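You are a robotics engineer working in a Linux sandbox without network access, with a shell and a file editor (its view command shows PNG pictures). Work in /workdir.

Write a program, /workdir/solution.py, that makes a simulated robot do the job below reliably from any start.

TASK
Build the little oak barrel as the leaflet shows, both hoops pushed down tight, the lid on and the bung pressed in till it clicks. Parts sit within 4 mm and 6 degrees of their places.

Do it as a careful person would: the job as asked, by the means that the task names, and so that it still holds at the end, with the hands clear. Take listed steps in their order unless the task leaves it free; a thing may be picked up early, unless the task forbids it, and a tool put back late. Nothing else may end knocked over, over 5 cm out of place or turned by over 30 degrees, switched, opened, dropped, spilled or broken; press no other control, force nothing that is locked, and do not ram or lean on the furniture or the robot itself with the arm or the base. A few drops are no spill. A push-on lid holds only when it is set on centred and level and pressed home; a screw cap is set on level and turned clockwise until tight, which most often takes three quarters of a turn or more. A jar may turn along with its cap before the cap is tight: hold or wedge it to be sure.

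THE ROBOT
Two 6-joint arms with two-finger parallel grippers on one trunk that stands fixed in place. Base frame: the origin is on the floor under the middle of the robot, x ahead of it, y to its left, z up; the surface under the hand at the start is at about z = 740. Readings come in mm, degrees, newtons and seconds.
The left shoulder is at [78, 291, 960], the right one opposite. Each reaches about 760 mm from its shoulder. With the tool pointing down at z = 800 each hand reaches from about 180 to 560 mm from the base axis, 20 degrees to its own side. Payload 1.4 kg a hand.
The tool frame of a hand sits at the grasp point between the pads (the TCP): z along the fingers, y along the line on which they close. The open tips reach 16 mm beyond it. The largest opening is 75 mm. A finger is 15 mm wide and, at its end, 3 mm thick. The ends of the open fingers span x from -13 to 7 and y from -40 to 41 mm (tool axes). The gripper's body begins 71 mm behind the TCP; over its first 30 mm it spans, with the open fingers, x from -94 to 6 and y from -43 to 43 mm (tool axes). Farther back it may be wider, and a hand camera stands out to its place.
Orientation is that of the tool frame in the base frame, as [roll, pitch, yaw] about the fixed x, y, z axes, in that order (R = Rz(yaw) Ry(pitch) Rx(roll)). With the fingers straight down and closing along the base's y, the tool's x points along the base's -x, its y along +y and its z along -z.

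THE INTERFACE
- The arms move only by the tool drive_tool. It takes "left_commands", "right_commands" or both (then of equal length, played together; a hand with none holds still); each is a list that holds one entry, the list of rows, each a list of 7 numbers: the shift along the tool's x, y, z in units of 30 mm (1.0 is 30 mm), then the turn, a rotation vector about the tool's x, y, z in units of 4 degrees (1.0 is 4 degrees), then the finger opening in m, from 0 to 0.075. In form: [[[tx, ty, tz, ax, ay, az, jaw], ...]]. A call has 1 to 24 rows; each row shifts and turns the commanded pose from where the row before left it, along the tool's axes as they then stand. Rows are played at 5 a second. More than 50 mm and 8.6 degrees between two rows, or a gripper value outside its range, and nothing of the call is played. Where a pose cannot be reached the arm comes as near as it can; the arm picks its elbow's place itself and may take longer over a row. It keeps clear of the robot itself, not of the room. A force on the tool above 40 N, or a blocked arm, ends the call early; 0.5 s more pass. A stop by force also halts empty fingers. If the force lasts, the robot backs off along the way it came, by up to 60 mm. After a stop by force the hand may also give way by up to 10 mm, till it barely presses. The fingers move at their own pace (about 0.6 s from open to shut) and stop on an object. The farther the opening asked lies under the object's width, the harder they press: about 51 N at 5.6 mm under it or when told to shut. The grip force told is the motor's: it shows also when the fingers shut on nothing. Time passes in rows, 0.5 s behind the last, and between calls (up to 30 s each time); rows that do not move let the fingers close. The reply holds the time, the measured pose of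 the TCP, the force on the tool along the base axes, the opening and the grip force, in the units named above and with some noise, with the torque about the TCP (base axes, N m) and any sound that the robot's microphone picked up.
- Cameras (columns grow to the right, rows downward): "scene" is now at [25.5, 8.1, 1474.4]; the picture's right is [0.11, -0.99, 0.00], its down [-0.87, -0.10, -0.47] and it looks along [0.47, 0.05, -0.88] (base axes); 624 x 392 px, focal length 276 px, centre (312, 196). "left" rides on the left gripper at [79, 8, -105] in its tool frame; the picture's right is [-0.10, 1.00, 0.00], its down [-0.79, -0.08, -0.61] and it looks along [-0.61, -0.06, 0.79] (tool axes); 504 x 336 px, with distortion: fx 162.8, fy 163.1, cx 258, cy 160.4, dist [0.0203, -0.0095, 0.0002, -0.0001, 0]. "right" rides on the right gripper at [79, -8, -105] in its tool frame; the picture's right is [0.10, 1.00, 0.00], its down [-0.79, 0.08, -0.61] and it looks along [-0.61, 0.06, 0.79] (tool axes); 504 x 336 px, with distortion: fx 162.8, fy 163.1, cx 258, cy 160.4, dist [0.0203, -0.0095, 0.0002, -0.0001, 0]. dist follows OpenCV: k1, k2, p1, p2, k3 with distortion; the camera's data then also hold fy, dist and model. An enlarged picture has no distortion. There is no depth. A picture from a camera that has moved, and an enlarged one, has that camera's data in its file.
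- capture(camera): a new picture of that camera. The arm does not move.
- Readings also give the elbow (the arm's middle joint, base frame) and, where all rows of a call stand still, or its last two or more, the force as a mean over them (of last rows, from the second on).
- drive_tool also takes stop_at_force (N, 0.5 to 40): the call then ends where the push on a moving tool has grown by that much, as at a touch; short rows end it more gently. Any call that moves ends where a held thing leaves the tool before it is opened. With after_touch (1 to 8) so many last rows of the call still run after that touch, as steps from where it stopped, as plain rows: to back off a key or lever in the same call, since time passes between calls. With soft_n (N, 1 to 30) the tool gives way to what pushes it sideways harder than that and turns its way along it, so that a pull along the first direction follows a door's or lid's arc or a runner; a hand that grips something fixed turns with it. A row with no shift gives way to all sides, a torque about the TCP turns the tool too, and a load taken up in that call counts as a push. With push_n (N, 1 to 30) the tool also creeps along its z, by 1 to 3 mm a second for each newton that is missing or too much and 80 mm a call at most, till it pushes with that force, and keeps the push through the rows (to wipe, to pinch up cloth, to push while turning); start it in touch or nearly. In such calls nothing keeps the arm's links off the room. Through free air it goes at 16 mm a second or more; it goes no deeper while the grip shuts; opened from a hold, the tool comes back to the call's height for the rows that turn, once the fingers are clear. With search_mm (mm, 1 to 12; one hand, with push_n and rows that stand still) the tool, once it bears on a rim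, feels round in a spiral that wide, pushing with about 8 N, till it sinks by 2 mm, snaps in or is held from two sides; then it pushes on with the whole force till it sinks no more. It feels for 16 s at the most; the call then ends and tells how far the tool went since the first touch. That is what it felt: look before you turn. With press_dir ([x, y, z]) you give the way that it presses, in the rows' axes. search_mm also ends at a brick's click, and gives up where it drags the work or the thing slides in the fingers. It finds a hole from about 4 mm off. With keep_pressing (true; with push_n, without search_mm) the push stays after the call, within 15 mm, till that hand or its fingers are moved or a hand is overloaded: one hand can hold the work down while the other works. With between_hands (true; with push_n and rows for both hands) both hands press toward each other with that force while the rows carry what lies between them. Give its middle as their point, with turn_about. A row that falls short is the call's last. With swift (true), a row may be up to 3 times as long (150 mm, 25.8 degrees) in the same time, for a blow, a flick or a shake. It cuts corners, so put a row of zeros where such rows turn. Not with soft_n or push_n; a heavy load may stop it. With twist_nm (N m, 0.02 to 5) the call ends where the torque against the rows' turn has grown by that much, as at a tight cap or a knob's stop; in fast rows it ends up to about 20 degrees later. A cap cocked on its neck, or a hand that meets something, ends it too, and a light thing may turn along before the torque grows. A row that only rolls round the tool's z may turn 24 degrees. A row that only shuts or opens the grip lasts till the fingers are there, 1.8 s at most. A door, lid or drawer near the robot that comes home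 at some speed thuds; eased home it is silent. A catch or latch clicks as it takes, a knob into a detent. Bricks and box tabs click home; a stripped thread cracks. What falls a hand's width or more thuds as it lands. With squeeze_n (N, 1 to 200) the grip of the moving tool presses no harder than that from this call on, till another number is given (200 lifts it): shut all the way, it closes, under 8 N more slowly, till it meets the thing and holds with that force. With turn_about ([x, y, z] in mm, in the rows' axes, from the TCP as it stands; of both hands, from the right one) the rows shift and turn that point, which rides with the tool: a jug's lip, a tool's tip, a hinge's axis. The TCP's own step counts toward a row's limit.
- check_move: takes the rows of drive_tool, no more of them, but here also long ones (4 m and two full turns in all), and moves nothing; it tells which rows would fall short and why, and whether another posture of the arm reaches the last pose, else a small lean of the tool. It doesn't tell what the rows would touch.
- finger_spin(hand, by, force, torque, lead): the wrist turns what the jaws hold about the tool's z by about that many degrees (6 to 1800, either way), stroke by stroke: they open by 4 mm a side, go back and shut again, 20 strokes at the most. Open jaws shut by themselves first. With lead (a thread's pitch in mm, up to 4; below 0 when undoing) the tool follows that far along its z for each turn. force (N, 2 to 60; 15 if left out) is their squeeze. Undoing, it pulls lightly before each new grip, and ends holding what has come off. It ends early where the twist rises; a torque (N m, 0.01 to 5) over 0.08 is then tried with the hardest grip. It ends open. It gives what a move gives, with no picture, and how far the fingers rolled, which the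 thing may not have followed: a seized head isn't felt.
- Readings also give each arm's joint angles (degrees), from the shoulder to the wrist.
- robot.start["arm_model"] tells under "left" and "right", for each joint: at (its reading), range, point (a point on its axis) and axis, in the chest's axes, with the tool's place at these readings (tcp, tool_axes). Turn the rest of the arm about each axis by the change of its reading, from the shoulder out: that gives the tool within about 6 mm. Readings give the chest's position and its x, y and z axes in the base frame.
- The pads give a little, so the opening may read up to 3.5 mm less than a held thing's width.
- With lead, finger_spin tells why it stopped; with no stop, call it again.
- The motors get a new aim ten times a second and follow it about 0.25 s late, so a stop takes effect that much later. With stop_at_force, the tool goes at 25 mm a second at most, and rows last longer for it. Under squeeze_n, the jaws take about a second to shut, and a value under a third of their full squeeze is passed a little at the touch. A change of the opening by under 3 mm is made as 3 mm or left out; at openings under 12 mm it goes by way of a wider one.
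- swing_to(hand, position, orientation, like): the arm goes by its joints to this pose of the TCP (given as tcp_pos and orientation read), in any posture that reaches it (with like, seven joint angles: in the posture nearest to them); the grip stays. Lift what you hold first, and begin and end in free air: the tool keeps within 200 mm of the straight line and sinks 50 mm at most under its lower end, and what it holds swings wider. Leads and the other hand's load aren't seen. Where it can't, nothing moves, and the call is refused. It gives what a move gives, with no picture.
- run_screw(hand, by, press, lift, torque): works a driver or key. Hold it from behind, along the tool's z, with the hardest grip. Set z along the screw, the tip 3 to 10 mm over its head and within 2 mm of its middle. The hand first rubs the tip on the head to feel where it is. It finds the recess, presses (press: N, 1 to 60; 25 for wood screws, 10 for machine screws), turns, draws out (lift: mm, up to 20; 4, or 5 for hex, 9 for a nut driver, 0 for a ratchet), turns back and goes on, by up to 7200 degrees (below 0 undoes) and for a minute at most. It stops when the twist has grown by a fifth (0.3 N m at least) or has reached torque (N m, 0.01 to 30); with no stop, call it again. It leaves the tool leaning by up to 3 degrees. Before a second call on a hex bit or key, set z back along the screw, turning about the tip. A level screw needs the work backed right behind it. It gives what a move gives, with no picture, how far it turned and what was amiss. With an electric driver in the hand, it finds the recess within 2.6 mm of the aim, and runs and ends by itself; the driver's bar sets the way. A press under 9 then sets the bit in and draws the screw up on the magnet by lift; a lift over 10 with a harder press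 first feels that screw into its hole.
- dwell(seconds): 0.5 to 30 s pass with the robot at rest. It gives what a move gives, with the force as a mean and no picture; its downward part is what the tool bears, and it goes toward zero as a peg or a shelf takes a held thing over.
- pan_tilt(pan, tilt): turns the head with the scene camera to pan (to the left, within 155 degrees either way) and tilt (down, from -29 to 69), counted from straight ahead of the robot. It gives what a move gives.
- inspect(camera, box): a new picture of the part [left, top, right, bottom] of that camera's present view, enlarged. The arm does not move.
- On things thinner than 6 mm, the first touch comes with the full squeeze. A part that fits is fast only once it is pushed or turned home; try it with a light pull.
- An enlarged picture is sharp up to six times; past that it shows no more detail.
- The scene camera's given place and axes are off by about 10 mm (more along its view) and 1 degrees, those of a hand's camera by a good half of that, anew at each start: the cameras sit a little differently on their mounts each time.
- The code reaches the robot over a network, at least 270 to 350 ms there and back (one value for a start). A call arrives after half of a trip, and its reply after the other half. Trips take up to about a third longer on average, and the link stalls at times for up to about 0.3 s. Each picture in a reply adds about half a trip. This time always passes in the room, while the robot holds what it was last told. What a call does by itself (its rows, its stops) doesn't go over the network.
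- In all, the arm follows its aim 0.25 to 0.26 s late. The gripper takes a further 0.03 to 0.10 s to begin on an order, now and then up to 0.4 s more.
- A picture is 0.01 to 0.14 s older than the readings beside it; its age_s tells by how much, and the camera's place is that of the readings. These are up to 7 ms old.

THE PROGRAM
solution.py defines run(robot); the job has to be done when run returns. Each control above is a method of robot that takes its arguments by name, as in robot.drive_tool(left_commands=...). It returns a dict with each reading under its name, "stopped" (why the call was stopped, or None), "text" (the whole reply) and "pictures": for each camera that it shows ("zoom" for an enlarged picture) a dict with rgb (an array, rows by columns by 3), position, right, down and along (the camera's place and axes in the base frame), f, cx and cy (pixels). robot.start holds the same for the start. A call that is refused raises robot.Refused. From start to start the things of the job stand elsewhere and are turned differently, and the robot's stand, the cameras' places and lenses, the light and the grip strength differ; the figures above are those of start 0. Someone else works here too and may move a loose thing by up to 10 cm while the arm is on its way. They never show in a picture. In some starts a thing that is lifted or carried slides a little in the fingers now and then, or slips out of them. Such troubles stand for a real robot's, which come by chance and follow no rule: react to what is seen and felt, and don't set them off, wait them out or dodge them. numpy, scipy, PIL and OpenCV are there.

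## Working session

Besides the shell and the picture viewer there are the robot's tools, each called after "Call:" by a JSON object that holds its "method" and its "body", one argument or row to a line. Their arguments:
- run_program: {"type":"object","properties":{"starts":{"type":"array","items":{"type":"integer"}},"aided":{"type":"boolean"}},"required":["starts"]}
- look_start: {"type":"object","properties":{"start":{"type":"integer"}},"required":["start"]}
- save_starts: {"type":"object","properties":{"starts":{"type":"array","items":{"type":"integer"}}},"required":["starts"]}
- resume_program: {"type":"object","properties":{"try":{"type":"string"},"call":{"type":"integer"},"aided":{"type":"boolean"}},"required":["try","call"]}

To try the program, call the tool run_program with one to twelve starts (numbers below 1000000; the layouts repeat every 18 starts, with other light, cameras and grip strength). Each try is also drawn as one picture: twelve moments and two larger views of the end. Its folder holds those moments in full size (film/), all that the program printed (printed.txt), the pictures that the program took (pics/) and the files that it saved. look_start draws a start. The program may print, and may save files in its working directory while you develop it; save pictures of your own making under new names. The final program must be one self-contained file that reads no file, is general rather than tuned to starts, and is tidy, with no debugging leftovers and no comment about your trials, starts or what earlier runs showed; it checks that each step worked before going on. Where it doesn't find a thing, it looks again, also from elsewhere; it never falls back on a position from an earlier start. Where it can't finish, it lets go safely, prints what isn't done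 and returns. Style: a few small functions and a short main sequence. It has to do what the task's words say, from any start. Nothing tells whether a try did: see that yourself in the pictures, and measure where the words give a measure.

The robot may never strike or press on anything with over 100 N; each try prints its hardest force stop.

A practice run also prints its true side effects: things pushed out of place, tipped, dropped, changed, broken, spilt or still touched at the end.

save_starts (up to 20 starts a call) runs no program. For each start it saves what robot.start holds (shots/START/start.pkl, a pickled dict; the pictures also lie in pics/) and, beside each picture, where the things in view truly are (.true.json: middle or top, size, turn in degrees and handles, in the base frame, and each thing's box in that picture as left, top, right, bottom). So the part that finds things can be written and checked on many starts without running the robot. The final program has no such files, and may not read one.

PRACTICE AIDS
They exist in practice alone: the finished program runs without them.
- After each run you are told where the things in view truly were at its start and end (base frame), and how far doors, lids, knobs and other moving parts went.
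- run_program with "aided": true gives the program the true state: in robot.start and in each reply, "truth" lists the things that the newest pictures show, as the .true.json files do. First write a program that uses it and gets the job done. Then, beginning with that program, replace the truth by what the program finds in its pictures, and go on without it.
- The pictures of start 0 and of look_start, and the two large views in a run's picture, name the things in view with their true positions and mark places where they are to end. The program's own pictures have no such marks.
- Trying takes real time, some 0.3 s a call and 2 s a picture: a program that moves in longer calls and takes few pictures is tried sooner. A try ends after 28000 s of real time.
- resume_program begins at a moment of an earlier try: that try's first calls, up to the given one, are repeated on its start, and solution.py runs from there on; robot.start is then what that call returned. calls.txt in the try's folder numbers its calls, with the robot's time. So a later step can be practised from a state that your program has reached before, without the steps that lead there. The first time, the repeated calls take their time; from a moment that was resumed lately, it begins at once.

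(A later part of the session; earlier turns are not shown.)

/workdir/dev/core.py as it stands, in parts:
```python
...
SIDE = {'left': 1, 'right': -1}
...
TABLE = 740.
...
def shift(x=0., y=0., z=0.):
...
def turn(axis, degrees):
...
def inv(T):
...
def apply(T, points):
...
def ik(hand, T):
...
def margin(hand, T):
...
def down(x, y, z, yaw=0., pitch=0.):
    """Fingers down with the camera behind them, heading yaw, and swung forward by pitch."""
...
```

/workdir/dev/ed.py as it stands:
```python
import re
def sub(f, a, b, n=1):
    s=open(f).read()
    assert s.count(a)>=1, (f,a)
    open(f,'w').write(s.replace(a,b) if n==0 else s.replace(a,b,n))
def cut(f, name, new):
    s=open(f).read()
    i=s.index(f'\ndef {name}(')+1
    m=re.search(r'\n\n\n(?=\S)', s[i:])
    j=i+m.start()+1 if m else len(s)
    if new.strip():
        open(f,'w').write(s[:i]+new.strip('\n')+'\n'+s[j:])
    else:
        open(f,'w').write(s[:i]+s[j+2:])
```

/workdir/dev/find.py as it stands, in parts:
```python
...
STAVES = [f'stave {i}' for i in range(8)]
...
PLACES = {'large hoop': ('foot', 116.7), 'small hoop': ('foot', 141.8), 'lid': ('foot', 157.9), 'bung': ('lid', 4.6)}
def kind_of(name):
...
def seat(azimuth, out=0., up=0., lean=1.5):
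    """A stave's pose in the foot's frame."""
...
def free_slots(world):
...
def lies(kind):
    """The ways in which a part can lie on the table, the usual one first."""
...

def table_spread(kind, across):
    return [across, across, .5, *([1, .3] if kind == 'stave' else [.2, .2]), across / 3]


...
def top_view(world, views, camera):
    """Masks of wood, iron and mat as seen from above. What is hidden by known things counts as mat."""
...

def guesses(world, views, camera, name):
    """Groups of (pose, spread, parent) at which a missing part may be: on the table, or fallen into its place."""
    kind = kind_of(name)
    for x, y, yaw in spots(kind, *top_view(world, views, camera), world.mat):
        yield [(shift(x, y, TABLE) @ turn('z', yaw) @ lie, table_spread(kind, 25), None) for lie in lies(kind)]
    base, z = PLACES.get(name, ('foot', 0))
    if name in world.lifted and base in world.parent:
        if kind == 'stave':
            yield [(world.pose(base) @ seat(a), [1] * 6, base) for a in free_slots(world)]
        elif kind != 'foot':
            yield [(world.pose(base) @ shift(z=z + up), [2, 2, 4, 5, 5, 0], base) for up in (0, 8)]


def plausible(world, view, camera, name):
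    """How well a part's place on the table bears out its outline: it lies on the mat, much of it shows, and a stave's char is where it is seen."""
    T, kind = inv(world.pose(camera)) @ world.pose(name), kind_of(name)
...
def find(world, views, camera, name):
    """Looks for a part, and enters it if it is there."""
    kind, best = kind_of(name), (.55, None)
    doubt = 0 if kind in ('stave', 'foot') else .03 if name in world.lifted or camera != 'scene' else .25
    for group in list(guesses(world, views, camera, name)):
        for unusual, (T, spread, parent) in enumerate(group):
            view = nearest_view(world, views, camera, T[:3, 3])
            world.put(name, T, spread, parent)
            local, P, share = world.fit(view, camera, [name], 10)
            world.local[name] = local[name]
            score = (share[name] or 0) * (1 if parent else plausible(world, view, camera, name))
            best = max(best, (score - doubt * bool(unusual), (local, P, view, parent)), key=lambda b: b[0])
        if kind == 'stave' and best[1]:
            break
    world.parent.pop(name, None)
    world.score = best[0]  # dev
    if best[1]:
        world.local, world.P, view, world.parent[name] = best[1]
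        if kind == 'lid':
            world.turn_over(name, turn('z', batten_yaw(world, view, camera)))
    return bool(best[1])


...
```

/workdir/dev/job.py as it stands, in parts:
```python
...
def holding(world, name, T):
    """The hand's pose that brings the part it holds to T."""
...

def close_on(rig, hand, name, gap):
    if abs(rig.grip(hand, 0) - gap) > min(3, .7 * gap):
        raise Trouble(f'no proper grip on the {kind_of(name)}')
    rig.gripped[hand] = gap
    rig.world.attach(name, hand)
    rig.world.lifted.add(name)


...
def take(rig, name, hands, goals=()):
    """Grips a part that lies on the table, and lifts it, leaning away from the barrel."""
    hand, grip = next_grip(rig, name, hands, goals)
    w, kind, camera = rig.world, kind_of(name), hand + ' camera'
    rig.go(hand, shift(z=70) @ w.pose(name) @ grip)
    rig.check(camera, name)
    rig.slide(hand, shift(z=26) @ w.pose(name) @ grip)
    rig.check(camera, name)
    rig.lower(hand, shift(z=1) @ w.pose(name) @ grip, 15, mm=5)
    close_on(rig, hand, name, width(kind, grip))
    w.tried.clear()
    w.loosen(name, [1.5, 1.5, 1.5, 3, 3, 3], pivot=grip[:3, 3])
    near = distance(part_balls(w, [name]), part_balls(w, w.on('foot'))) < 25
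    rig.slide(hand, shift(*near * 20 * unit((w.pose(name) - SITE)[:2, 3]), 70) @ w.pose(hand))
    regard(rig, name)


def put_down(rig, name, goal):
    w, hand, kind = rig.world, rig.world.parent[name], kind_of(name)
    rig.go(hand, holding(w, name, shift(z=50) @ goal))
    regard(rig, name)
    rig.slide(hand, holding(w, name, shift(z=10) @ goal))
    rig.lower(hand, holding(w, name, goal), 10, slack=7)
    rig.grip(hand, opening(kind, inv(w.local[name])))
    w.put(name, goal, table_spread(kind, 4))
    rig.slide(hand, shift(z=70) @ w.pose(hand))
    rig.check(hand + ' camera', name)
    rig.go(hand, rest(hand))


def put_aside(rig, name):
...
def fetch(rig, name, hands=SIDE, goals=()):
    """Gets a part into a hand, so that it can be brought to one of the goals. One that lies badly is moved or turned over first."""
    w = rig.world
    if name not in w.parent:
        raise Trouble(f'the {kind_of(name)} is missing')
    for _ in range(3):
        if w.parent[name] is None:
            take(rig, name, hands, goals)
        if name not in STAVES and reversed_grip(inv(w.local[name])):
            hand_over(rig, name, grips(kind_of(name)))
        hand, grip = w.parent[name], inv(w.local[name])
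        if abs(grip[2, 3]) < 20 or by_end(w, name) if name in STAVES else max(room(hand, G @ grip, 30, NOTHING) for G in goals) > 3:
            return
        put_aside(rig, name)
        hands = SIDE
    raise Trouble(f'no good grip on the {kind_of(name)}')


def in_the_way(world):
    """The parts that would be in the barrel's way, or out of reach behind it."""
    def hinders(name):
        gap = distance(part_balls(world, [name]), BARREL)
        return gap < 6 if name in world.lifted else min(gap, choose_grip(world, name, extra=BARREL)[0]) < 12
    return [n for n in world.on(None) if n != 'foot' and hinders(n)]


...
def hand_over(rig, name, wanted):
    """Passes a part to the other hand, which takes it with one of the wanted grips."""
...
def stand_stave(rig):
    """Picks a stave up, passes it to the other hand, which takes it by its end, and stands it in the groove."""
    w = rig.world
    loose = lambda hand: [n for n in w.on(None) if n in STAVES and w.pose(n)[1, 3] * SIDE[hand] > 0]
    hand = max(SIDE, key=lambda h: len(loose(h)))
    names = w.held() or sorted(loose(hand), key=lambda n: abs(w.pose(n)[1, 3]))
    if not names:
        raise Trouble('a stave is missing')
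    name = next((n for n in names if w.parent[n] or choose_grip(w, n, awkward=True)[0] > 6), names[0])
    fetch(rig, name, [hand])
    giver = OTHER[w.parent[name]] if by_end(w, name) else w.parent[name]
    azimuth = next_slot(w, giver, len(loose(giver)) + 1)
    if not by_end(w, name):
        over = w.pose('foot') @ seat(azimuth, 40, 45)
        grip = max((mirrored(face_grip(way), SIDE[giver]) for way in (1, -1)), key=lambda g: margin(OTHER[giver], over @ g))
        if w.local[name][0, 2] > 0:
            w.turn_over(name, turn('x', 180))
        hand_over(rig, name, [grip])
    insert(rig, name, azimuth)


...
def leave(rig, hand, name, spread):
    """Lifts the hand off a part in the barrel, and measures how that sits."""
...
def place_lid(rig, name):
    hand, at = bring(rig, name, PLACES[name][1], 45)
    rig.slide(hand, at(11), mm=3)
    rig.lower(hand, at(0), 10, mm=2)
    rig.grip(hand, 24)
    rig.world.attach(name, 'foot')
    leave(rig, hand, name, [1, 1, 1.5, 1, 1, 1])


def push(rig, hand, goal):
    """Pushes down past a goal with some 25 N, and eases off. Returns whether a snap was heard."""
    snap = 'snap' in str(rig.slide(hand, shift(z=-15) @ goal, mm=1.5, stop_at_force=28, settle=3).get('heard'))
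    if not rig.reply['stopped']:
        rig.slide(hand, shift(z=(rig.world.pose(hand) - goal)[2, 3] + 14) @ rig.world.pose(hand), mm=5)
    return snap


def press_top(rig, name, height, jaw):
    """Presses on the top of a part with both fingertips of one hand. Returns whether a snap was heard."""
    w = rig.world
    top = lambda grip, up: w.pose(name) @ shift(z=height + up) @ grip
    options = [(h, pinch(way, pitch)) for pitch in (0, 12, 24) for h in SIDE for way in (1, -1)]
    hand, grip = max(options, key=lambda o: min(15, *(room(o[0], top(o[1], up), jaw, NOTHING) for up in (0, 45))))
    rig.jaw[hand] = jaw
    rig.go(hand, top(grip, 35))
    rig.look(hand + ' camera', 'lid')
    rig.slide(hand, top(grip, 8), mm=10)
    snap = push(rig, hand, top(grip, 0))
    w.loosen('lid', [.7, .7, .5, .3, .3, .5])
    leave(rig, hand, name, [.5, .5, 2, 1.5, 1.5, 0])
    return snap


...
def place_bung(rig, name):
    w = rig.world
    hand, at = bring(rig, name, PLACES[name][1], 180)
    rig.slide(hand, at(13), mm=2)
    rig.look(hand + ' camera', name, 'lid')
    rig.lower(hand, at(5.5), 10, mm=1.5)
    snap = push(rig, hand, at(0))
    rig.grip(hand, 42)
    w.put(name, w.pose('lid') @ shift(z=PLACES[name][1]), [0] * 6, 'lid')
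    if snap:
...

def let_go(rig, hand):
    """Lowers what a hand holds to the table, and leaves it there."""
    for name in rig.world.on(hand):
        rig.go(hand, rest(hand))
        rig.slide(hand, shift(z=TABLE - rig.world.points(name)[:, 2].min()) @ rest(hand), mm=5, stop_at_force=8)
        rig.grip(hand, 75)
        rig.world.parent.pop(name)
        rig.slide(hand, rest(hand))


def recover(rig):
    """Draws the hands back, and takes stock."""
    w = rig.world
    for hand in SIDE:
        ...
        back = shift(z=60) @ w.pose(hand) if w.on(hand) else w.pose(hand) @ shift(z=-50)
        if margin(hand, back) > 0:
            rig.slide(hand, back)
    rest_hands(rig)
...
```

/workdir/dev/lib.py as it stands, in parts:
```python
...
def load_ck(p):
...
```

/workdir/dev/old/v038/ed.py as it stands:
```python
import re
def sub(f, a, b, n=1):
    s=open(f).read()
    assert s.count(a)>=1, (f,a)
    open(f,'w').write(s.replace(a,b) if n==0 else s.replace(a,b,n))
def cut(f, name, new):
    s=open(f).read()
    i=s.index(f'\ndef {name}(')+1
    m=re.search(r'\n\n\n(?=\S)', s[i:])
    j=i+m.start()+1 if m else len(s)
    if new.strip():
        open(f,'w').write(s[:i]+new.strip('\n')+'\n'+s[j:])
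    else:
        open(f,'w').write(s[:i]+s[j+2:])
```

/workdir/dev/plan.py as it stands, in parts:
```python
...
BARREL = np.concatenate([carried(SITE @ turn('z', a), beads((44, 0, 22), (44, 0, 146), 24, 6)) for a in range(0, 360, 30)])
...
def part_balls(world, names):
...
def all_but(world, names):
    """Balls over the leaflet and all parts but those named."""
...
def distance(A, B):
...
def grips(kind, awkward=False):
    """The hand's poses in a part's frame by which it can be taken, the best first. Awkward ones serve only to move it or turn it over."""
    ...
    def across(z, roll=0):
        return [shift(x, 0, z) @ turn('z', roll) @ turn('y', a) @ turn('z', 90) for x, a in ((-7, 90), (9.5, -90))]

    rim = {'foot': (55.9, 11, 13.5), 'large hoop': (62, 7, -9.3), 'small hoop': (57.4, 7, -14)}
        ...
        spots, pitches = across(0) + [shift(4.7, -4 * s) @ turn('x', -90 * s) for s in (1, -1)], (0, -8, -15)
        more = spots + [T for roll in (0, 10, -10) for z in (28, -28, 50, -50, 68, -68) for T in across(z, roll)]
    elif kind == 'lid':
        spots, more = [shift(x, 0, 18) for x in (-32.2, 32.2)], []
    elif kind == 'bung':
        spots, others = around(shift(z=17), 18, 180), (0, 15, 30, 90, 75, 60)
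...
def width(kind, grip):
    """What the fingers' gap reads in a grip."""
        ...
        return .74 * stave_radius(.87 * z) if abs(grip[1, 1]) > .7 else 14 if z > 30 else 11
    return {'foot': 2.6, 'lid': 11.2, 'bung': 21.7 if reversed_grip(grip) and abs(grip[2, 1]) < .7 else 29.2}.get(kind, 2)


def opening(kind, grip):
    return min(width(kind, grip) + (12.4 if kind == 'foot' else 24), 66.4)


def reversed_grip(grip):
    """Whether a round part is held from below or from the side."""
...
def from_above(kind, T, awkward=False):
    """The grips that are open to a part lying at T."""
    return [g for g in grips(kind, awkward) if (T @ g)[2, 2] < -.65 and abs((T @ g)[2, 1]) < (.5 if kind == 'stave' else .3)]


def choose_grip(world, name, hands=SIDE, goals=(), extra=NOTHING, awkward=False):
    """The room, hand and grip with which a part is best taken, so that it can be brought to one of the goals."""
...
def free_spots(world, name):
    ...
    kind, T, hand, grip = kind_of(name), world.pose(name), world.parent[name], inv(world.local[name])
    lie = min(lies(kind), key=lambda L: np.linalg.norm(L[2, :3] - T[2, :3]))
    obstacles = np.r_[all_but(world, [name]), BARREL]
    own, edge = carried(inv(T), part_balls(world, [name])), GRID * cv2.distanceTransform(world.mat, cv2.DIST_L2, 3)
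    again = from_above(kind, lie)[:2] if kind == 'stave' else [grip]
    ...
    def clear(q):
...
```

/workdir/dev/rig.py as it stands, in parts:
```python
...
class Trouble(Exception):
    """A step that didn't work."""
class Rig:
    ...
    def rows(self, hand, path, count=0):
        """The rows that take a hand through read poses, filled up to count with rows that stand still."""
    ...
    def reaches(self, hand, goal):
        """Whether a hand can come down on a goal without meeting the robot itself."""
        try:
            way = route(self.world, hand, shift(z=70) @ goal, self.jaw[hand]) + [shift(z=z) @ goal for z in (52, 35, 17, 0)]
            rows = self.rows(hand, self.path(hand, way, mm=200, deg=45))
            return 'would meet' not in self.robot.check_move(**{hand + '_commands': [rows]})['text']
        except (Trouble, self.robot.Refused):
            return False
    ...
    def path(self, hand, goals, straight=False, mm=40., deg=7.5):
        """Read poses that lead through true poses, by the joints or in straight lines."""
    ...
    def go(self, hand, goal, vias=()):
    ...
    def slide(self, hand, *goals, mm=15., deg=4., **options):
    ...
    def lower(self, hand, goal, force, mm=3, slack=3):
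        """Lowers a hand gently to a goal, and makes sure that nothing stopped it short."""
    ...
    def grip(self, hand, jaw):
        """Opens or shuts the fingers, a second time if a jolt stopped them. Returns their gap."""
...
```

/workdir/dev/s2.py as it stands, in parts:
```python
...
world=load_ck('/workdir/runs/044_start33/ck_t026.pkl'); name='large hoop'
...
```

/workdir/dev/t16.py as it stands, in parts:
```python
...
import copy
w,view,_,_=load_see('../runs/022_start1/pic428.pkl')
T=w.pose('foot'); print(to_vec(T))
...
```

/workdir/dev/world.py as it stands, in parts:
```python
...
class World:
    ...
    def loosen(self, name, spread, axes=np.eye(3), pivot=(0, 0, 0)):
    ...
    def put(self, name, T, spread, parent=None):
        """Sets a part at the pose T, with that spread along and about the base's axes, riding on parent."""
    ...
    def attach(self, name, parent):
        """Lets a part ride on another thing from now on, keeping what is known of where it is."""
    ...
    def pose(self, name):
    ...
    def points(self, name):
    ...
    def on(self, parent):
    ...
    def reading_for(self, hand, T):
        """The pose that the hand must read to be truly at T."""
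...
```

View /tmp/a.png

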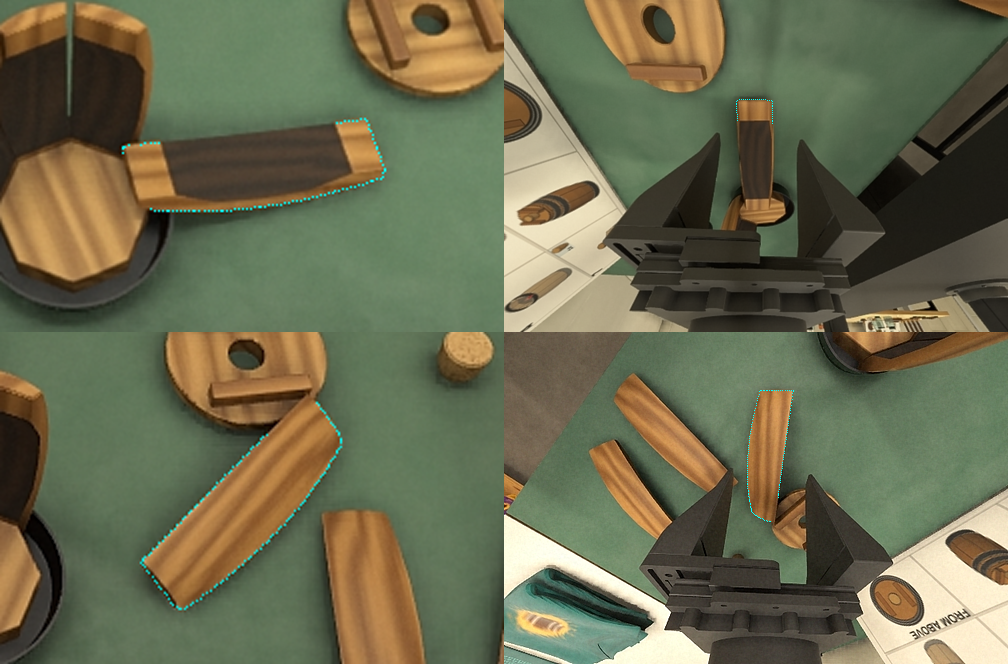

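```bash
cd /workdir/dev; python3 - <<'E'
from ed import *
cut('find.py','guesses','''
def guesses(world, views, camera, name):
    """Groups of (pose, spread, parent, doubt) at which a missing part may be: on the table, propped on something, or fallen into its place."""
    kind, fallen = kind_of(name), name in world.lifted
    doubt = 0 if kind in ('stave', 'foot') else .03 if fallen or camera != 'scene' else .25
    for x, y, yaw in spots(kind, *top_view(world, views, camera), world.mat):
        flat = [(shift(x, y, TABLE) @ turn('z', yaw) @ lie, table_spread(kind, 25), None, doubt * bool(i)) for i, lie in enumerate(lies(kind))]
        yield flat + [(shift(z=5) @ T, [25, 25, 6, 10, 10, 8], None, odd + .07) for T, _, _, odd in flat if fallen and kind != 'bung']
    base, z = PLACES.get(name, ('foot', 0))
    if fallen and base in world.parent:
        if kind == 'stave':
            yield [(world.pose(base) @ seat(a), [1] * 6, base, 0) for a in free_slots(world)]
        elif kind != 'foot':
            yield [(world.pose(base) @ shift(z=z + up), [2, 2, 4, 5, 5, 0], base, up / 270) for up in (0, 8)]
''')
sub('find.py','''    doubt = 0 if kind in ('stave', 'foot') else .03 if name in world.lifted or camera != 'scene' else .25
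    for group in list(guesses(world, views, camera, name)):
        for unusual, (T, spread, parent) in enumerate(group):
''','''    for group in list(guesses(world, views, camera, name)):
        for T, spread, parent, doubt in group:
''')
sub('find.py','score - doubt * bool(unusual)','score - doubt')
sub('plan.py','''        return [shift(x, 0, z) @ turn('z', roll) @ turn('y', a) @ turn('z', 90) for x, a in ((-7, 90), (9.5, -90))]
''','''        return [turn('z', roll) @ shift(x * (1 + abs(roll) / 30), 0, z) @ turn('y', a) @ turn('z', 90) for x, a in ((-7, 90), (9.5, -90))]
''')
sub('plan.py','''for roll in (0, 10, -10) for z in (28, -28, 50, -50, 68, -68) for T in across(z, roll)]
    elif kind == 'lid':
        spots, more = [shift(x, 0, 18) for x in (-32.2, 32.2)], []
''','''for roll in (0, 10, -10, 22, -22, 35, -35) for z in (0, 28, -28, 50, -50, 68, -68) for T in across(z, roll)]
    elif kind == 'lid':
        spots, more = ([shift(x, y, 18) for x in (-32.2, 32.2) for y in ys] for ys in ([0], [0, 22, -22]))
''')
sub('plan.py','''    return [g for g in grips(kind, awkward) if (T @ g)[2, 2] < -.65 and abs((T @ g)[2, 1]) < (.5 if kind == 'stave' else .3)]
''','''    slant = lambda grip: .3 if kind != 'stave' else .2 if abs(grip[1, 1]) > .7 else .55
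    return [g for g in grips(kind, awkward) if (T @ g)[2, 2] < -.65 and abs((T @ g)[2, 1]) < slant(g)]


def off_table(T, jaw):
    """A hand's pose, raised as far as its fingertips would be in the table."""
    tips = apply(T, [(x, y * (jaw / 2 + 2), 16) for x in (-4.5, 6.4) for y in (1, -1)])
    return shift(z=max(0, TABLE + 1 - tips[:, 2].min())) @ T
''')
sub('rig.py','''        """Whether a hand can come down on a goal without meeting the robot itself."""
''','''        """Whether a hand can come down on a goal without meeting the robot itself or stretching its elbow, which upsets the readings."""
''')
sub('rig.py','''            rows = self.rows(hand, self.path(hand, way, mm=200, deg=45))
            return 'would meet' not in self.robot.check_move(**{hand + '_commands': [rows]})['text']
''','''            path = self.path(hand, way, mm=200, deg=45)
            return (min(ik(hand, T)[2] for T in path[-5:]) > 39
                    and 'would meet' not in self.robot.check_move(**{hand + '_commands': [self.rows(hand, path)]})['text'])
''')
sub('job.py','''        gap = distance(part_balls(world, [name]), BARREL)
        return gap < 6 if name in world.lifted else min(gap, choose_grip(world, name, extra=BARREL)[0]) < 12
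    return [n for n in world.on(None) if n != 'foot' and hinders(n)]
''','''XXX''')
sub('job.py','''    def hinders(name):
XXX''','''    free = lambda name: min(distance(part_balls(world, [name]), BARREL), choose_grip(world, name, extra=BARREL)[0])
    return [n for n in world.on(None) if n != 'foot' and free(n) < (6 if n in world.lifted else 12)]
''')
sub('job.py','''        if margin(hand, back) > 0:
''','''        if margin(hand, w.reading_for(hand, back)) > 0:
''')
E
cat > g2.py <<'E'
from lib import *
w=load_ck('/workdir/runs/052_start1000/ck_t542.pkl')
print(w.pose('lid')[:3,3], w.pose('lid')[:3,0], w.pose('foot')[:3,3])
for aw in (False,True):
    t=time.time(); f,h,g=choose_grip(w,'lid',awkward=aw); print(f,h,g if g is None else (w.pose('lid')@g)[:3],time.time()-t)
E
python3 g2.py
```

```text
[460.34 -22.49 740.11] [ 0.1   0.99 -0.  ] [328.53  -1.17 739.47]
-23.9073154119018 left [[ -0.76   0.1    0.64 456.96]
 [  0.08   0.99  -0.07  10.32]
 [ -0.65  -0.    -0.76 774.36]] 0.018997907638549805
-20.513376017962404 left [[ -0.76   0.1    0.64 456.96]
 [  0.08   0.99  -0.07  10.32]
 [ -0.65  -0.    -0.76 774.36]] 0.06355762481689453
```

```bash
cd /workdir/dev; python3 - <<'E'
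from ed import *
sub('plan.py','''        spots, more = ([shift(x, y, 18) for x in (-32.2, 32.2) for y in ys] for ys in ([0], [0, 22, -22]))
''','''        spots, more = ([shift(x, 0, 18) @ turn('z', a) for x in (-32.2, 32.2) for a in ways] for ways in ([0], [0, 90]))
''')
sub('plan.py','''    return {'foot': 2.6, 'lid': 11.2, 'bung': 21.7 if reversed_grip(grip) and abs(grip[2, 1]) < .7 else 29.2}.get(kind, 2)
''','''    if kind == 'lid':
        return 11.2 if abs(grip[0, 1]) > .7 else 62
    if kind == 'bung':
        return 21.7 if reversed_grip(grip) and abs(grip[2, 1]) < .7 else 29.2
    return 2.6 if kind == 'foot' else 2
''')
sub('plan.py','''    return min(width(kind, grip) + (12.4 if kind == 'foot' else 24), 66.4)
''','''    return min(width(kind, grip) + (12.4 if kind == 'foot' else 24), 66.4 if kind == 'stave' else 75)
''')
sub('job.py','''    rig.grip(hand, 24)
    rig.world.attach(name, 'foot')''','''    rig.grip(hand, rig.gripped[hand] + 13)
    rig.world.attach(name, 'foot')''')
E
python3 g2.py; cat >> g2.py <<'E'
print('room map for the lid and bung round the barrel')
for n in ['bung']: w.parent.pop(n)
for yaw in (90,45,0):
  print(yaw)
  for x in (560,520,480,440):
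    print(x,[int(choose_grip((w.put('lid',shift(x,y,TABLE)@turn('z',yaw),[1]*6),w)[1],'lid',awkward=True)[0]) if np.hypot(x-328,y)>120 else None for y in (160,120,80,40,0)])
E
python3 g2.py | tail -16
```

```text
[460.34 -22.49 740.11] [ 0.1   0.99 -0.  ] [328.53  -1.17 739.47]
-23.9073154119018 left [[ -0.76   0.1    0.64 456.96]
 [  0.08   0.99  -0.07  10.32]
 [ -0.65  -0.    -0.76 774.36]] 0.018965721130371094
14.096455629191153 left [[  0.08   0.99  -0.06 464.15]
 [  0.76  -0.1   -0.64  16.16]
 [ -0.64   0.01  -0.76 774.37]] 0.04278206825256348
room map for the lid and bung round the barrel
90
560 [21, 21, 21, 11, 7]
520 [21, 21, 21, 19, 19]
480 [21, 21, 20, 20, 20]
440 [21, 21, 19, None, None]
45
560 [21, 21, 21, 21, 21]
520 [21, 21, 21, 21, 21]
480 [21, 21, 21, 21, 21]
440 [21, 21, 21, None, None]
0
560 [21, 21, 21, 21, 21]
520 [21, 21, 21, 21, 21]
480 [21, 21, 21, 21, 21]
440 [21, 21, 21, None, None]
```

```bash
cd /workdir; for f in runs/0{44,48,52}_*/log.txt; do awk -v f=$(basename $(dirname $f)) '/^> place_bung/{on=1;k=0} /^< leave/{on=0} on && /short \[/ {last[k++]=$0} /^< leave .* bung/ && k>1 {print f, substr(last[k-2],index(last[k-2],"short"),45), "|", substr(last[k-1],index(last[k-1],"short"),50); k=0}' $f; done | cut -c1-130; grep -c "press_bung" runs/0{44,48,52}_*/log.txt | grep -v ":0"; grep -A9 "^> press_bung" runs/04[48]_*/log.txt | grep "short \[\|snap" | cut -c1-150 | head
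```

```text
044_start30 short [ 0.6 -0.6  1.8] F [0.8, 1.0, 5.7] gap  | short [-0.5 -1.3 10.5] F [-0.7, -1.7, 25.6] gap 29
044_start31 short [-0.2 -0.4  3.4] F [0.4, 1.5, 6.7] gap  | short [-2.2 -1.  10.3] F [-0.4, -2.2, 25.2] gap 29
044_start32 short [ 0.8 -0.3  2.3] F [0.3, 1.6, 4.9] gap  | short [-0.  -1.1 10.3] F [-0.7, -1.1, 25.1] gap 29
044_start34 short [-0.   0.1  2.2] F [-0.7, 0.0, 5.6] gap | short [-1.2 -0.5  9.7] F [-1.8, -3.3, 25.6] gap 29
044_start35 short [-0.5 -0.   2.2] F [0.8, 0.4, 4.5] gap  | short [-1.4  2.4 11.2] F [-0.1, -5.6, 24.0] gap 29
044_start36 short [-0.9  0.1  1.5] F [1.5, 1.3, 8.5] gap  | short [ 0.1 -0.1 10.9] F [-2.5, -2.5, 24.4] gap 28
044_start38 short [-0.1 -0.4  2.5] F [0.9, 0.8, 6.3] gap  | short [-1.5 -0.3 10.9] F [-0.9, -3.4, 25.4] gap 29
044_start39 short [ 0.4 -0.5  3.5] F [0.5, 0.5, 5.3] gap  | short [-1.9 -1.4  9.6] F [-0.5, -2.0, 26.8] gap 28
044_start40 short [ 0.2 -0.6  1.8] F [2.0, 2.1, 7.3] gap  | short [ 3.  -1.6 10.7] F [-5.2, -0.3, 23.4] gap 29
044_start41 short [ 0.4 -0.4  1.9] F [-0.6, 1.2, 5.3] gap | short [-1.3 -1.   9.2] F [-2.2, -2.6, 25.5] gap 29
048_start42 short [-0.9  0.4  3.5] F [1.0, 1.8, 4.7] gap  | short [-1.2 -0.5 10.1] F [-2.8, -2.1, 24.4] gap 29
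048_start44 short [ 0.5 -0.4  1.8] F [0.3, 1.1, 5.1] gap  | short [ 1.8 -1.2 12.4] F [-5.9, 0.1, 23.6] gap 29.
048_start45 short [-0.2  0.5  2.4] F [0.5, -0.1, 5.3] gap | short [-2.  -0.9 10.9] F [-1.2, -1.4, 25.1] gap 29
048_start46 short [-0.2 -0.   3.3] F [1.0, 0.1, 6.7] gap  | short [-1.4 -0.9 10.2] F [-1.5, -2.3, 24.9] gap 28
048_start47 short [0.3 0.1 2.2] F [1.4, 1.6, 5.8] gap 29. | short [-0.5 -0.8 10.5] F [-2.4, -2.2, 24.9] gap 29
048_start48 short [-0.3 -1.4  3.2] F [1.4, 0.7, 6.5] gap  | short [-1.7 -0.7  9.9] F [-1.2, -2.0, 24.6] gap 29
048_start49 short [-0.9 -0.2  3.8] F [-0.4, 1.7, 4.7] gap | short [-0.4 -1.4 11.5] F [-2.1, -1.5, 23.2] gap 29
048_start51 short [ 0.1 -0.9  2.4] F [-0.5, -0.4, 4.3] ga | short [-0.3 -0.9 10.4] F [-1.9, -2.1, 25.3] gap 29
048_start52 short [-0.1 -0.6  2.8] F [1.5, 1.8, 4.0] gap  | short [-0.3 -1.4 10.8] F [-1.0, -2.3, 24.8] gap 28
048_start55 short [-0.4  0.1  1. ] F [-2.6, -3.2, 3.3] ga | short [-0.1 -0.9 11.6] F [-0.9, 0.0, 24.1] gap 29.
052_start1001 short [ 0.5 -0.4  1.3] F [0.9, 1.6, 7.3] gap  | short [-0.4 -0.3 11.4] F [-1.9, -3.7, 25.2] gap 29
052_start1004 short [ 0.4 -0.8  2.5] F [-0.8, 1.2, 4.2] gap | short [-0.8 -1.5 10.8] F [-2.6, -0.8, 24.4] gap 29
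052_start1006 short [-1.1  0.7  2.9] F [1.1, 1.6, 6.2] gap  | short [-1.  -0.6 10.9] F [-1.8, -2.2, 24.8] gap 29
052_start1007 short [0.3 0.1 2.2] F [0.4, 0.5, 4.3] gap 29. | short [-1.5  3.1 10.4] F [0.4, -6.1, 24.4] gap 29.
052_start1010 short [-0.4  0.2  2.1] F [0.5, -1.2, 5.0] gap | short [ 0.2  0.7 10.5] F [-2.1, 2.2, 23.9] gap 28.
052_start1011 short [ 0.9 -3.   3.4] F [-0.5, 1.0, 5.4] gap | short [  9.7 -14.8  16.6] F [-4.1, 5.1, 17.2] gap 
052_start1013 short [-0.   0.2  1.4] F [1.1, 2.2, 6.5] gap  | short [-1.1 -1.7 11.4] F [-0.7, -1.2, 25.5] gap 29
runs/052_start1011/log.txt:6
```

```bash
cd /workdir/dev; python3 - <<'E'
from ed import *
sub('find.py','''def table_spread(''','''def nearest_lie(kind, T):
    return min(lies(kind), key=lambda L: np.linalg.norm((L - T)[2, :3]))


def table_spread(''')
sub('plan.py','''    lie = min(lies(kind), key=lambda L: np.linalg.norm(L[2, :3] - T[2, :3]))
    obstacles = np.r_[all_but(world, [name]), BARREL]
''','''    lie, obstacles = nearest_lie(kind, T), np.r_[all_but(world, [name]), BARREL]
''')
sub('job.py','''def close_on(rig, hand, name, gap):
    if abs(rig.grip(hand, 0) - gap) > min(3, .7 * gap):''','''def close_on(rig, hand, name, gap, slack=3):
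    if abs(rig.grip(hand, 0) - gap) > min(slack, .7 * gap):''')
sub('job.py','''    rig.lower(hand, shift(z=1) @ w.pose(name) @ grip, 15, mm=5)
    close_on(rig, hand, name, width(kind, grip))
    w.tried.clear()
    w.loosen(name, [1.5, 1.5, 1.5, 3, 3, 3], pivot=grip[:3, 3])
''','''    slack = 3 + 16 * np.linalg.norm((w.pose(name) - nearest_lie(kind, w.pose(name)))[2, :3])
    rig.lower(hand, off_table(shift(z=1) @ w.pose(name) @ grip, rig.jaw[hand]), 15, mm=5, slack=slack)
    close_on(rig, hand, name, width(kind, grip), slack)
    w.tried.clear()
    w.loosen(name, slack * np.array([.5, .5, .5, 1, 1, 1]), pivot=grip[:3, 3])
''')
sub('job.py','''    rig.slide(hand, holding(w, name, shift(z=10) @ goal))
    rig.lower(hand, holding(w, name, goal), 10, slack=7)
    rig.grip(hand, opening(kind, inv(w.local[name])))
''','''    jaw = opening(kind, inv(w.local[name]))
    low = off_table(holding(w, name, goal), jaw)
    rig.slide(hand, shift(z=10) @ low)
    rig.lower(hand, low, 10, slack=7)
    rig.grip(hand, jaw)
''')
sub('job.py','''        if name not in STAVES and reversed_grip(inv(w.local[name])):
            hand_over(rig, name, grips(kind_of(name)))
        hand, grip = w.parent[name], inv(w.local[name])
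        if abs(grip''','''        hand, grip = w.parent[name], inv(w.local[name])
        if name not in STAVES and reversed_grip(grip):
            hand_over(rig, name, grips(kind_of(name)))
        elif abs(grip''')
sub('job.py','''sorted(loose(hand), key=lambda n: abs(w.pose(n)[1, 3]))''','''sorted(loose(hand), key=lambda n: (w.pose(n)[2, 3] < TABLE + 15, abs(w.pose(n)[1, 3])))''')
cut('job.py','push','''
def push(rig, hand, goal):
    """Pushes down past a goal with some 25 N, and eases off. Returns whether a snap was heard, and how far from the goal the hand ended."""
    snap = 'snap' in str(rig.slide(hand, shift(z=-15) @ goal, mm=1.5, stop_at_force=28, settle=3).get('heard'))
    off = (rig.world.pose(hand) - goal)[:3, 3]
    if not rig.reply['stopped']:
        rig.slide(hand, shift(z=off[2] + 14) @ rig.world.pose(hand), mm=5)
    return snap, off
''')
sub('job.py','''    snap = push(rig, hand, top(grip, 0))
    w.loosen('lid', [.7, .7, .5, .3, .3, .5])
    leave(rig, hand, name, [.5, .5, 2, 1.5, 1.5, 0])
    return snap
''','''    snap, off = push(rig, hand, top(grip, 0))
    if off[2] < -11:
        w.parent.pop(name)
        raise Trouble(f'the {name} is not in the barrel')
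    w.loosen('lid', [.7, .7, .5, .3, .3, .5])
    leave(rig, hand, name, [.5, .5, 2, 1.5, 1.5, 0])
    return snap
''')
sub('job.py','''    snap = push(rig, hand, at(0))
    rig.grip(hand, 42)
''','''    snap, off = push(rig, hand, at(0))
    if not snap and np.linalg.norm(off[:2]) > 6:
        rig.slide(hand, shift(z=45) @ w.pose(hand))
        put_aside(rig, name)
        raise Trouble('the bung has missed the hole')
    rig.grip(hand, 42)
''')
cut('job.py','let_go','''
def let_go(rig, hand):
    """Lowers what a hand holds to the table where there is most room, and leaves it there."""
    w = rig.world
    for name in w.on(hand):
        spots = [(x, y * SIDE[hand]) for x in range(300, 460, 30) for y in range(200, 460, 30)]
        over = down(*max(spots, key=lambda p: distance(np.array([[*p, TABLE, 0]]), all_but(w, [name]))), 930)
        rig.go(hand, over)
        rig.slide(hand, shift(z=TABLE - w.points(name)[:, 2].min()) @ over, mm=5, stop_at_force=8)
        rig.grip(hand, 75)
        w.parent.pop(name)
        rig.slide(hand, over)
''')
E
for f in ../runs/0{44,48}_*/log.txt; do awk '/^> press_lid/{on=1} /^< leave/{on=0} on && /short \[/ {print substr($0,index($0,"short"),45)}' $f; done | awk '{print $0}' | head -24 | tr '\n' ' '; echo; python3 -c "
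exec(open('lib.py').read())
print([round(margin('left',down(x,y,z))) for x in (300,450) for y in (200,440) for z in (930,760)])"; ls ../runs/052_start{1000,1002,1003,1008,1009,1011}/ck_t* | tr '\n' ' ' | sed 's/..\/runs\///g'
```

```text
short [ 1.7  0.7 11.8] F [-5.3, -3.0, 23.6] g short [-1.4  1.3 11.3] F [-1.9, -6.9, 24.2] g short [ 1.8  4.2 10.8] F [-1.8, -5.2, 23.9] g short [ 3.5  1.6 10.4] F [-4.7, -3.8, 23.5] g short [ 1.7 -1.  11.7] F [-4.5, -2.7, 23.5] g short [ 1.1 -0.6 11.8] F [-4.4, -4.8, 24.5] g short [ 2.2  0.3 12.5] F [-4.9, -3.6, 23.6] g short [ 3.4 -0.  10.7] F [-4.4, -2.3, 23.5] g short [ 0.2  2.1 11.6] F [-3.9, -5.7, 25.1] g short [-0.6  1.  13.2] F [-2.4, -5.4, 23.0] g short [ 3.4  0.7 12.6] F [-4.8, -4.0, 23.0] g short [-0.5  1.1 10.9] F [-3.0, -6.1, 24.2] g short [ 1.1  2.2 10.9] F [-2.5, -5.8, 23.4] g short [ 4.2  1.5 13.8] F [-5.5, -1.6, 23.4] g short [ 1.7 -0.2 10.5] F [-6.0, -3.6, 23.8] g short [ 2.   0.7 12.3] F [-5.3, -2.6, 24.0] g short [-0.4  1.8 11.8] F [-3.3, -5.0, 22.8] g short [ 1.  -0.  12.1] F [-4.7, -3.0, 22.7] g short [ 1.5 -1.3 12.9] F [-3.9, -3.9, 22.5] g short [ 0.7  2.5 11.5] F [-2.9, -5.1, 22.5] g 
[24, 48, 23, 52, 9, 41, 7, 39]
052_start1000/ck_t026.pkl 052_start1000/ck_t068.pkl 052_start1000/ck_t178.pkl 052_start1000/ck_t235.pkl 052_start1000/ck_t360.pkl 052_start1000/ck_t542.pkl 052_start1000/ck_t552.pkl 052_start1000/ck_t562.pkl 052_start1000/ck_t572.pkl 052_start1000/ck_t582.pkl 052_start1000/ck_t592.pkl 052_start1000/ck_t602.pkl 052_start1002/ck_t023.pkl 052_start1002/ck_t064.pkl 052_start1002/ck_t191.pkl 052_start1002/ck_t210.pkl 052_start1002/ck_t227.pkl 052_start1002/ck_t244.pkl 052_start1002/ck_t261.pkl 052_start1002/ck_t278.pkl 052_start1002/ck_t295.pkl 052_start1003/ck_t029.pkl 052_start1003/ck_t053.pkl 052_start1003/ck_t078.pkl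 052_start1003/ck_t092.pkl 052_start1003/ck_t150.pkl 052_start1003/ck_t270.pkl 052_start1003/ck_t290.pkl 052_start1003/ck_t316.pkl 052_start1003/ck_t336.pkl 052_start1003/ck_t356.pkl 052_start1003/ck_t376.pkl 052_start1003/ck_t396.pkl 052_start1008/ck_t029.pkl 052_start1008/ck_t053.pkl 052_start1008/ck_t105.pkl 052_start1009/ck_t133.pkl 052_start1009/ck_t190.pkl 052_start1009/ck_t206.pkl 052_start1009/ck_t220.pkl 052_start1009/ck_t234.pkl 052_start1009/ck_t248.pkl 052_start1009/ck_t262.pkl 052_start1009/ck_t276.pkl 052_start1011/ck_t044.pkl 052_start1011/ck_t152.pkl 052_start1011/ck_t345.pkl 052_start1011/ck_t402.pkl 052_start1011/ck_t466.pkl 052_start1011/ck_t557.pkl 052_start1011/ck_t612.pkl 052_start1011/ck_t628.pkl 052_start1011/ck_t686.pkl 052_start1011/ck_t705.pkl 052_start1011/ck_t724.pkl 052_start1011/ck_t743.pkl 052_start1011/ck_t762.pkl 052_start1011/ck_t781.pkl 
```

```bash
cd /workdir/dev; python3 drops.py 052 1003 | head -22 | cut -c1-140; python3 - <<'E'
from ed import *
sub('job.py','off[2] < -11','off[2] < -10')
sub('job.py','for x in range(300, 460, 30) for y in range(200, 460, 30)','for x in range(300, 430, 30) for y in range(200, 460, 30)')
sub('find.py',"if fallen and kind != 'bung']","if world.lifted and kind != 'bung']")
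E
./res.py "052_start1002;t191;len(free_slots(rig.world)) < 5" "052_start1003;t270;len(free_slots(rig.world)) < 4" "052_start1009;t190;len(free_slots(rig.world)) < 5" "052_start1000;t542" "052_start1008;101;'foot' not in full(rig)" "052_start1011;t628" "052_start1011;t686"
```

```text
## 052_start1003
   > put_down stave 2 [ 560. -320. 75 | !! [29] CHAOS drop of stave 2 row 4/16 at [435.6, -143.8, 870.5]
      < find scene lid 0.91 None [ 490.1 -185.9 740. ] x [1. 0.1 0. ] z [-0. 0. 1.]
      < find scene stave 2 0.94 None [ 370.2 -107. 760.3] x [0.3 0.9 0.4] z [-1. 0.3 -0. ]
      > put_aside stave 5
   > put_down stave 5 [ 560. -340. 75 | !! [53] CHAOS drop of stave 5 row 3/14 at [415.8, -162.7, 830.2]
      < find scene stave 5 0.95 None [ 384.4 -176.4 760.3] x [-0.7 -0.6 0.4] z [-0.7 0.7 0. ]
   > put_down foot [330. 0. 740.] | !! [78] CHAOS drop of foot row 0/4 at [343.7, 50.8, 782.7]
   > put_down foot [330. 0. 740.] | !! [92] CHAOS drop of foot row 5/10 at [354.3, 89.7, 846.2]
      < find scene foot 0.81 None [363.9 113.4 739.8] x [ 0.8 0.6 -0. ] z [0. 0. 1.]
      < find scene stave 3 0.98 None [313.1 208.2 751.2] x [ 0. -0. 1.] z [-1. 0. 0.]
      > put_aside stave 3
   > hand_over stave 4 | !! [150] CHAOS drop of stave 4 row 6/18 at [295.8, 204.1, 878.6]
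      < find scene stave 4 0.98 None [324. 254.3 751.3] x [-0. -0. 1.] z [-0.9 0.5 0. ]
      < find right camera stave 5 0.55 NOT FOUND
      TROUBLE [270] the stave is not where it was
      < find scene stave 5 0.55 NOT FOUND
      < find left camera stave 5 0.55 NOT FOUND
      < find right camera stave 5 0.60 None [ 383.3 -177.3 751.2] x [ 0. -0. 1.] z [-0.7 0.7 0. ]
      < find right camera stave 5 0.55 NOT FOUND
      TROUBLE [290] the stave is not where it was
      < find scene stave 5 0.55 NOT FOUND
undefined set()
unused {'run', 'calibrate'}
built
```

Call:
{"method": "resume_program", "body": {
  "try": "052_start1002",
  "call": 191
}}

```text
start 1002: the program ran to its end; ended at 456 s after 76 calls; force stops 0; side effects: none; picture: runs/053_start1002/film.png
truly, at the start (base frame, mm): barrel foot middle [475.0, 63.0, 752.0], turned -125.0 degrees; oak stave middle [259.0, -68.0, 751.0], turned -156.0 degrees; oak stave middle [277.0, -148.0, 751.0], turned -152.0 degrees; oak stave middle [248.0, -218.0, 751.0], turned -176.0 degrees; oak stave middle [284.0, -357.0, 751.0], turned 129.0 degrees; oak stave middle [275.0, 156.0, 751.0], turned -164.0 degrees; oak stave middle [263.0, 289.0, 751.0], turned -158.0 degrees; oak stave middle [275.0, 373.0, 751.0], turned 122.0 degrees; oak stave middle [314.0, 466.0, 751.0], turned 161.0 degrees; large hoop middle [460.0, 259.0, 748.0], turned -162.0 degrees; small hoop middle [527.0, 431.0, 748.0], turned 7.0 degrees; barrel lid middle [465.0, -109.0, 755.0], turned -26.0 degrees; cork bung middle [437.0, -291.0, 755.0], turned -15.0 degrees; barrel leaflet middle [699.0, 84.0, 873.0], turned -95.0 degrees
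truly, at the end (base frame, mm): barrel foot middle [325.0, -13.0, 752.0], turned -113.0 degrees; oak stave middle [436.0, -224.0, 751.0], turned -91.0 degrees; oak stave middle [377.0, -34.0, 824.0], turned -23.0 degrees; oak stave middle [346.0, -64.0, 824.0], turned -68.0 degrees; oak stave middle [284.0, -357.0, 751.0], turned 129.0 degrees; oak stave middle [376.0, 9.0, 824.0], turned 23.0 degrees; oak stave middle [346.0, 39.0, 824.0], turned 68.0 degrees; oak stave middle [275.0, 373.0, 751.0], turned 122.0 degrees; oak stave middle [314.0, 466.0, 751.0], turned 161.0 degrees; large hoop middle [460.0, 259.0, 748.0], turned -162.0 degrees; small hoop middle [527.0, 431.0, 748.0], turned 7.0 degrees; barrel lid middle [465.0, -109.0, 755.0], turned -26.0 degrees; cork bung middle [437.0, -291.0, 755.0], turned -15.0 degrees; folded teal t-shirt middle [353.0, -681.0, 771.0], turned -89.0 degrees; folded teal t-shirt middle [345.0, -677.0, 750.0], turned -91.0 degrees
/workdir/runs/052_start1002/ck_t191.pkl
['staves', 'large hoop', 'small hoop', 'lid', 'bung']
```

Call:
{"method": "resume_program", "body": {
  "try": "052_start1003",
  "call": 270
}}

```text
start 1003: the program ran to its end; ended at 624 s after 88 calls; force stops 0; side effects: none; picture: runs/054_start1003/film.png
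truly, at the start (base frame, mm): barrel foot middle [471.0, 76.0, 752.0], turned -42.0 degrees; oak stave middle [343.0, -66.0, 751.0], turned -149.0 degrees; oak stave middle [329.0, -143.0, 751.0], turned -153.0 degrees; oak stave middle [299.0, -237.0, 751.0], turned -172.0 degrees; oak stave middle [313.0, -340.0, 751.0], turned 136.0 degrees; oak stave middle [308.0, 208.0, 751.0], turned -154.0 degrees; oak stave middle [304.0, 280.0, 751.0], turned -149.0 degrees; oak stave middle [341.0, 369.0, 751.0], turned 117.0 degrees; oak stave middle [390.0, 493.0, 751.0], turned -173.0 degrees; large hoop middle [508.0, 255.0, 748.0], turned 179.0 degrees; small hoop middle [625.0, 418.0, 748.0], turned -10.0 degrees; barrel lid middle [485.0, -173.0, 755.0], turned -176.0 degrees; cork bung middle [487.0, -317.0, 755.0], turned 178.0 degrees
truly, at the end (base frame, mm): barrel foot middle [327.0, 4.0, 752.0], turned -22.0 degrees; oak stave middle [379.0, -17.0, 824.0], turned -22.0 degrees; oak stave middle [349.0, -47.0, 824.0], turned -67.0 degrees; oak stave middle [299.0, -237.0, 751.0], turned -172.0 degrees; oak stave middle [313.0, -340.0, 751.0], turned 136.0 degrees; oak stave middle [311.0, 540.0, 751.0], turned 54.0 degrees; oak stave middle [378.0, 26.0, 824.0], turned 24.0 degrees; oak stave middle [347.0, 55.0, 824.0], turned 68.0 degrees; oak stave middle [305.0, 55.0, 824.0], turned 113.0 degrees; large hoop middle [508.0, 255.0, 748.0], turned 179.0 degrees; small hoop middle [625.0, 418.0, 748.0], turned -10.0 degrees; barrel lid middle [488.0, -177.0, 755.0], turned -173.0 degrees; cork bung middle [487.0, -317.0, 755.0], turned 178.0 degrees; folded teal t-shirt middle [403.0, -681.0, 771.0], turned -89.0 degrees; folded teal t-shirt middle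 [394.0, -678.0, 750.0], turned -91.0 degrees
/workdir/runs/052_start1003/ck_t270.pkl
['staves', 'large hoop', 'small hoop', 'lid', 'bung']
```

Call:
{"method": "resume_program", "body": {
  "try": "052_start1009",
  "call": 190
}}

```text
start 1009: the program ran to its end; ended at 564 s after 116 calls; force stops 0; side effects: none; picture: runs/055_start1009/film.png
truly, at the start (base frame, mm): barrel foot middle [377.0, -24.0, 752.0], turned -180.0 degrees; oak stave middle [284.0, -167.0, 751.0], turned -154.0 degrees; oak stave middle [243.0, -242.0, 751.0], turned -152.0 degrees; oak stave middle [249.0, -320.0, 751.0], turned -173.0 degrees; oak stave middle [319.0, -450.0, 751.0], turned 169.0 degrees; oak stave middle [291.0, 106.0, 751.0], turned -151.0 degrees; oak stave middle [267.0, 181.0, 751.0], turned -145.0 degrees; oak stave middle [278.0, 265.0, 751.0], turned 119.0 degrees; oak stave middle [282.0, 379.0, 751.0], turned 160.0 degrees; large hoop middle [476.0, 134.0, 748.0], turned 177.0 degrees; small hoop middle [485.0, 294.0, 748.0], turned 168.0 degrees; barrel lid middle [458.0, -229.0, 755.0], turned -79.0 degrees; cork bung middle [567.0, -275.0, 755.0], turned 42.0 degrees
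truly, at the end (base frame, mm): barrel foot middle [323.0, 1.0, 752.0], turned -157.0 degrees; oak stave middle [375.0, -19.0, 824.0], turned -21.0 degrees; oak stave middle [345.0, -51.0, 824.0], turned -67.0 degrees; oak stave middle [249.0, -320.0, 751.0], turned -173.0 degrees; oak stave middle [319.0, -450.0, 751.0], turned 169.0 degrees; oak stave middle [471.0, 417.0, 751.0], turned -86.0 degrees; oak stave middle [374.0, 23.0, 824.0], turned 24.0 degrees; oak stave middle [344.0, 52.0, 824.0], turned 69.0 degrees; oak stave middle [282.0, 379.0, 751.0], turned 160.0 degrees; large hoop middle [476.0, 134.0, 748.0], turned 177.0 degrees; small hoop middle [485.0, 294.0, 748.0], turned 168.0 degrees; barrel lid middle [458.0, -229.0, 755.0], turned -79.0 degrees; cork bung middle [567.0, -275.0, 755.0], turned 42.0 degrees
/workdir/runs/052_start1009/ck_t190.pkl
Trying again: the stave is not where it was
Trying again: the stave has slipped
['staves', 'large hoop', 'small hoop', 'lid', 'bung']
```

Call:
{"method": "resume_program", "body": {
  "try": "052_start1008",
  "call": 101
}}

```text
start 1008: the program ran to its end; ended at 239 s after 45 calls; force stops 0; side effects: none; picture: runs/056_start1008/film.png
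truly, at the start (base frame, mm): barrel foot middle [521.0, 122.0, 752.0], turned 107.0 degrees; oak stave middle [401.0, -5.0, 751.0], turned -153.0 degrees; oak stave middle [416.0, -94.0, 751.0], turned -151.0 degrees; oak stave middle [432.0, -176.0, 751.0], turned -178.0 degrees; oak stave middle [344.0, -257.0, 751.0], turned 152.0 degrees; oak stave middle [378.0, 261.0, 751.0], turned -160.0 degrees; oak stave middle [381.0, 339.0, 751.0], turned -146.0 degrees; oak stave middle [393.0, 419.0, 751.0], turned 120.0 degrees; oak stave middle [417.0, 540.0, 751.0], turned 150.0 degrees; large hoop middle [560.0, 312.0, 748.0], turned 173.0 degrees; small hoop middle [626.0, 507.0, 748.0], turned 6.0 degrees; barrel lid middle [570.0, -55.0, 755.0], turned 2.0 degrees; cork bung middle [462.0, -398.0, 755.0], turned 97.0 degrees
truly, at the end (base frame, mm): barrel foot middle [335.0, 5.0, 752.0], turned 113.0 degrees; oak stave middle [524.0, -216.0, 751.0], turned 147.0 degrees; oak stave middle [405.0, -336.0, 751.0], turned -90.0 degrees; oak stave middle [384.0, -176.0, 751.0], turned 94.0 degrees; oak stave middle [344.0, -257.0, 751.0], turned 152.0 degrees; oak stave middle [378.0, 261.0, 751.0], turned -160.0 degrees; oak stave middle [381.0, 339.0, 751.0], turned -146.0 degrees; oak stave middle [393.0, 419.0, 751.0], turned 120.0 degrees; oak stave middle [417.0, 540.0, 751.0], turned 150.0 degrees; large hoop middle [560.0, 312.0, 748.0], turned 173.0 degrees; small hoop middle [626.0, 507.0, 748.0], turned 6.0 degrees; barrel lid middle [570.0, -55.0, 755.0], turned 2.0 degrees; cork bung middle [462.0, -398.0, 755.0], turned 97.0 degrees; folded teal t-shirt middle [453.0, -631.0, 771.0], turned -89.0 degrees; folded teal t-shirt middle [444.0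, -628.0, 750.0], turned -91.0 degrees
/workdir/runs/052_start1008/ck_101.pkl
['staves', 'large hoop', 'small hoop', 'lid', 'bung']
```

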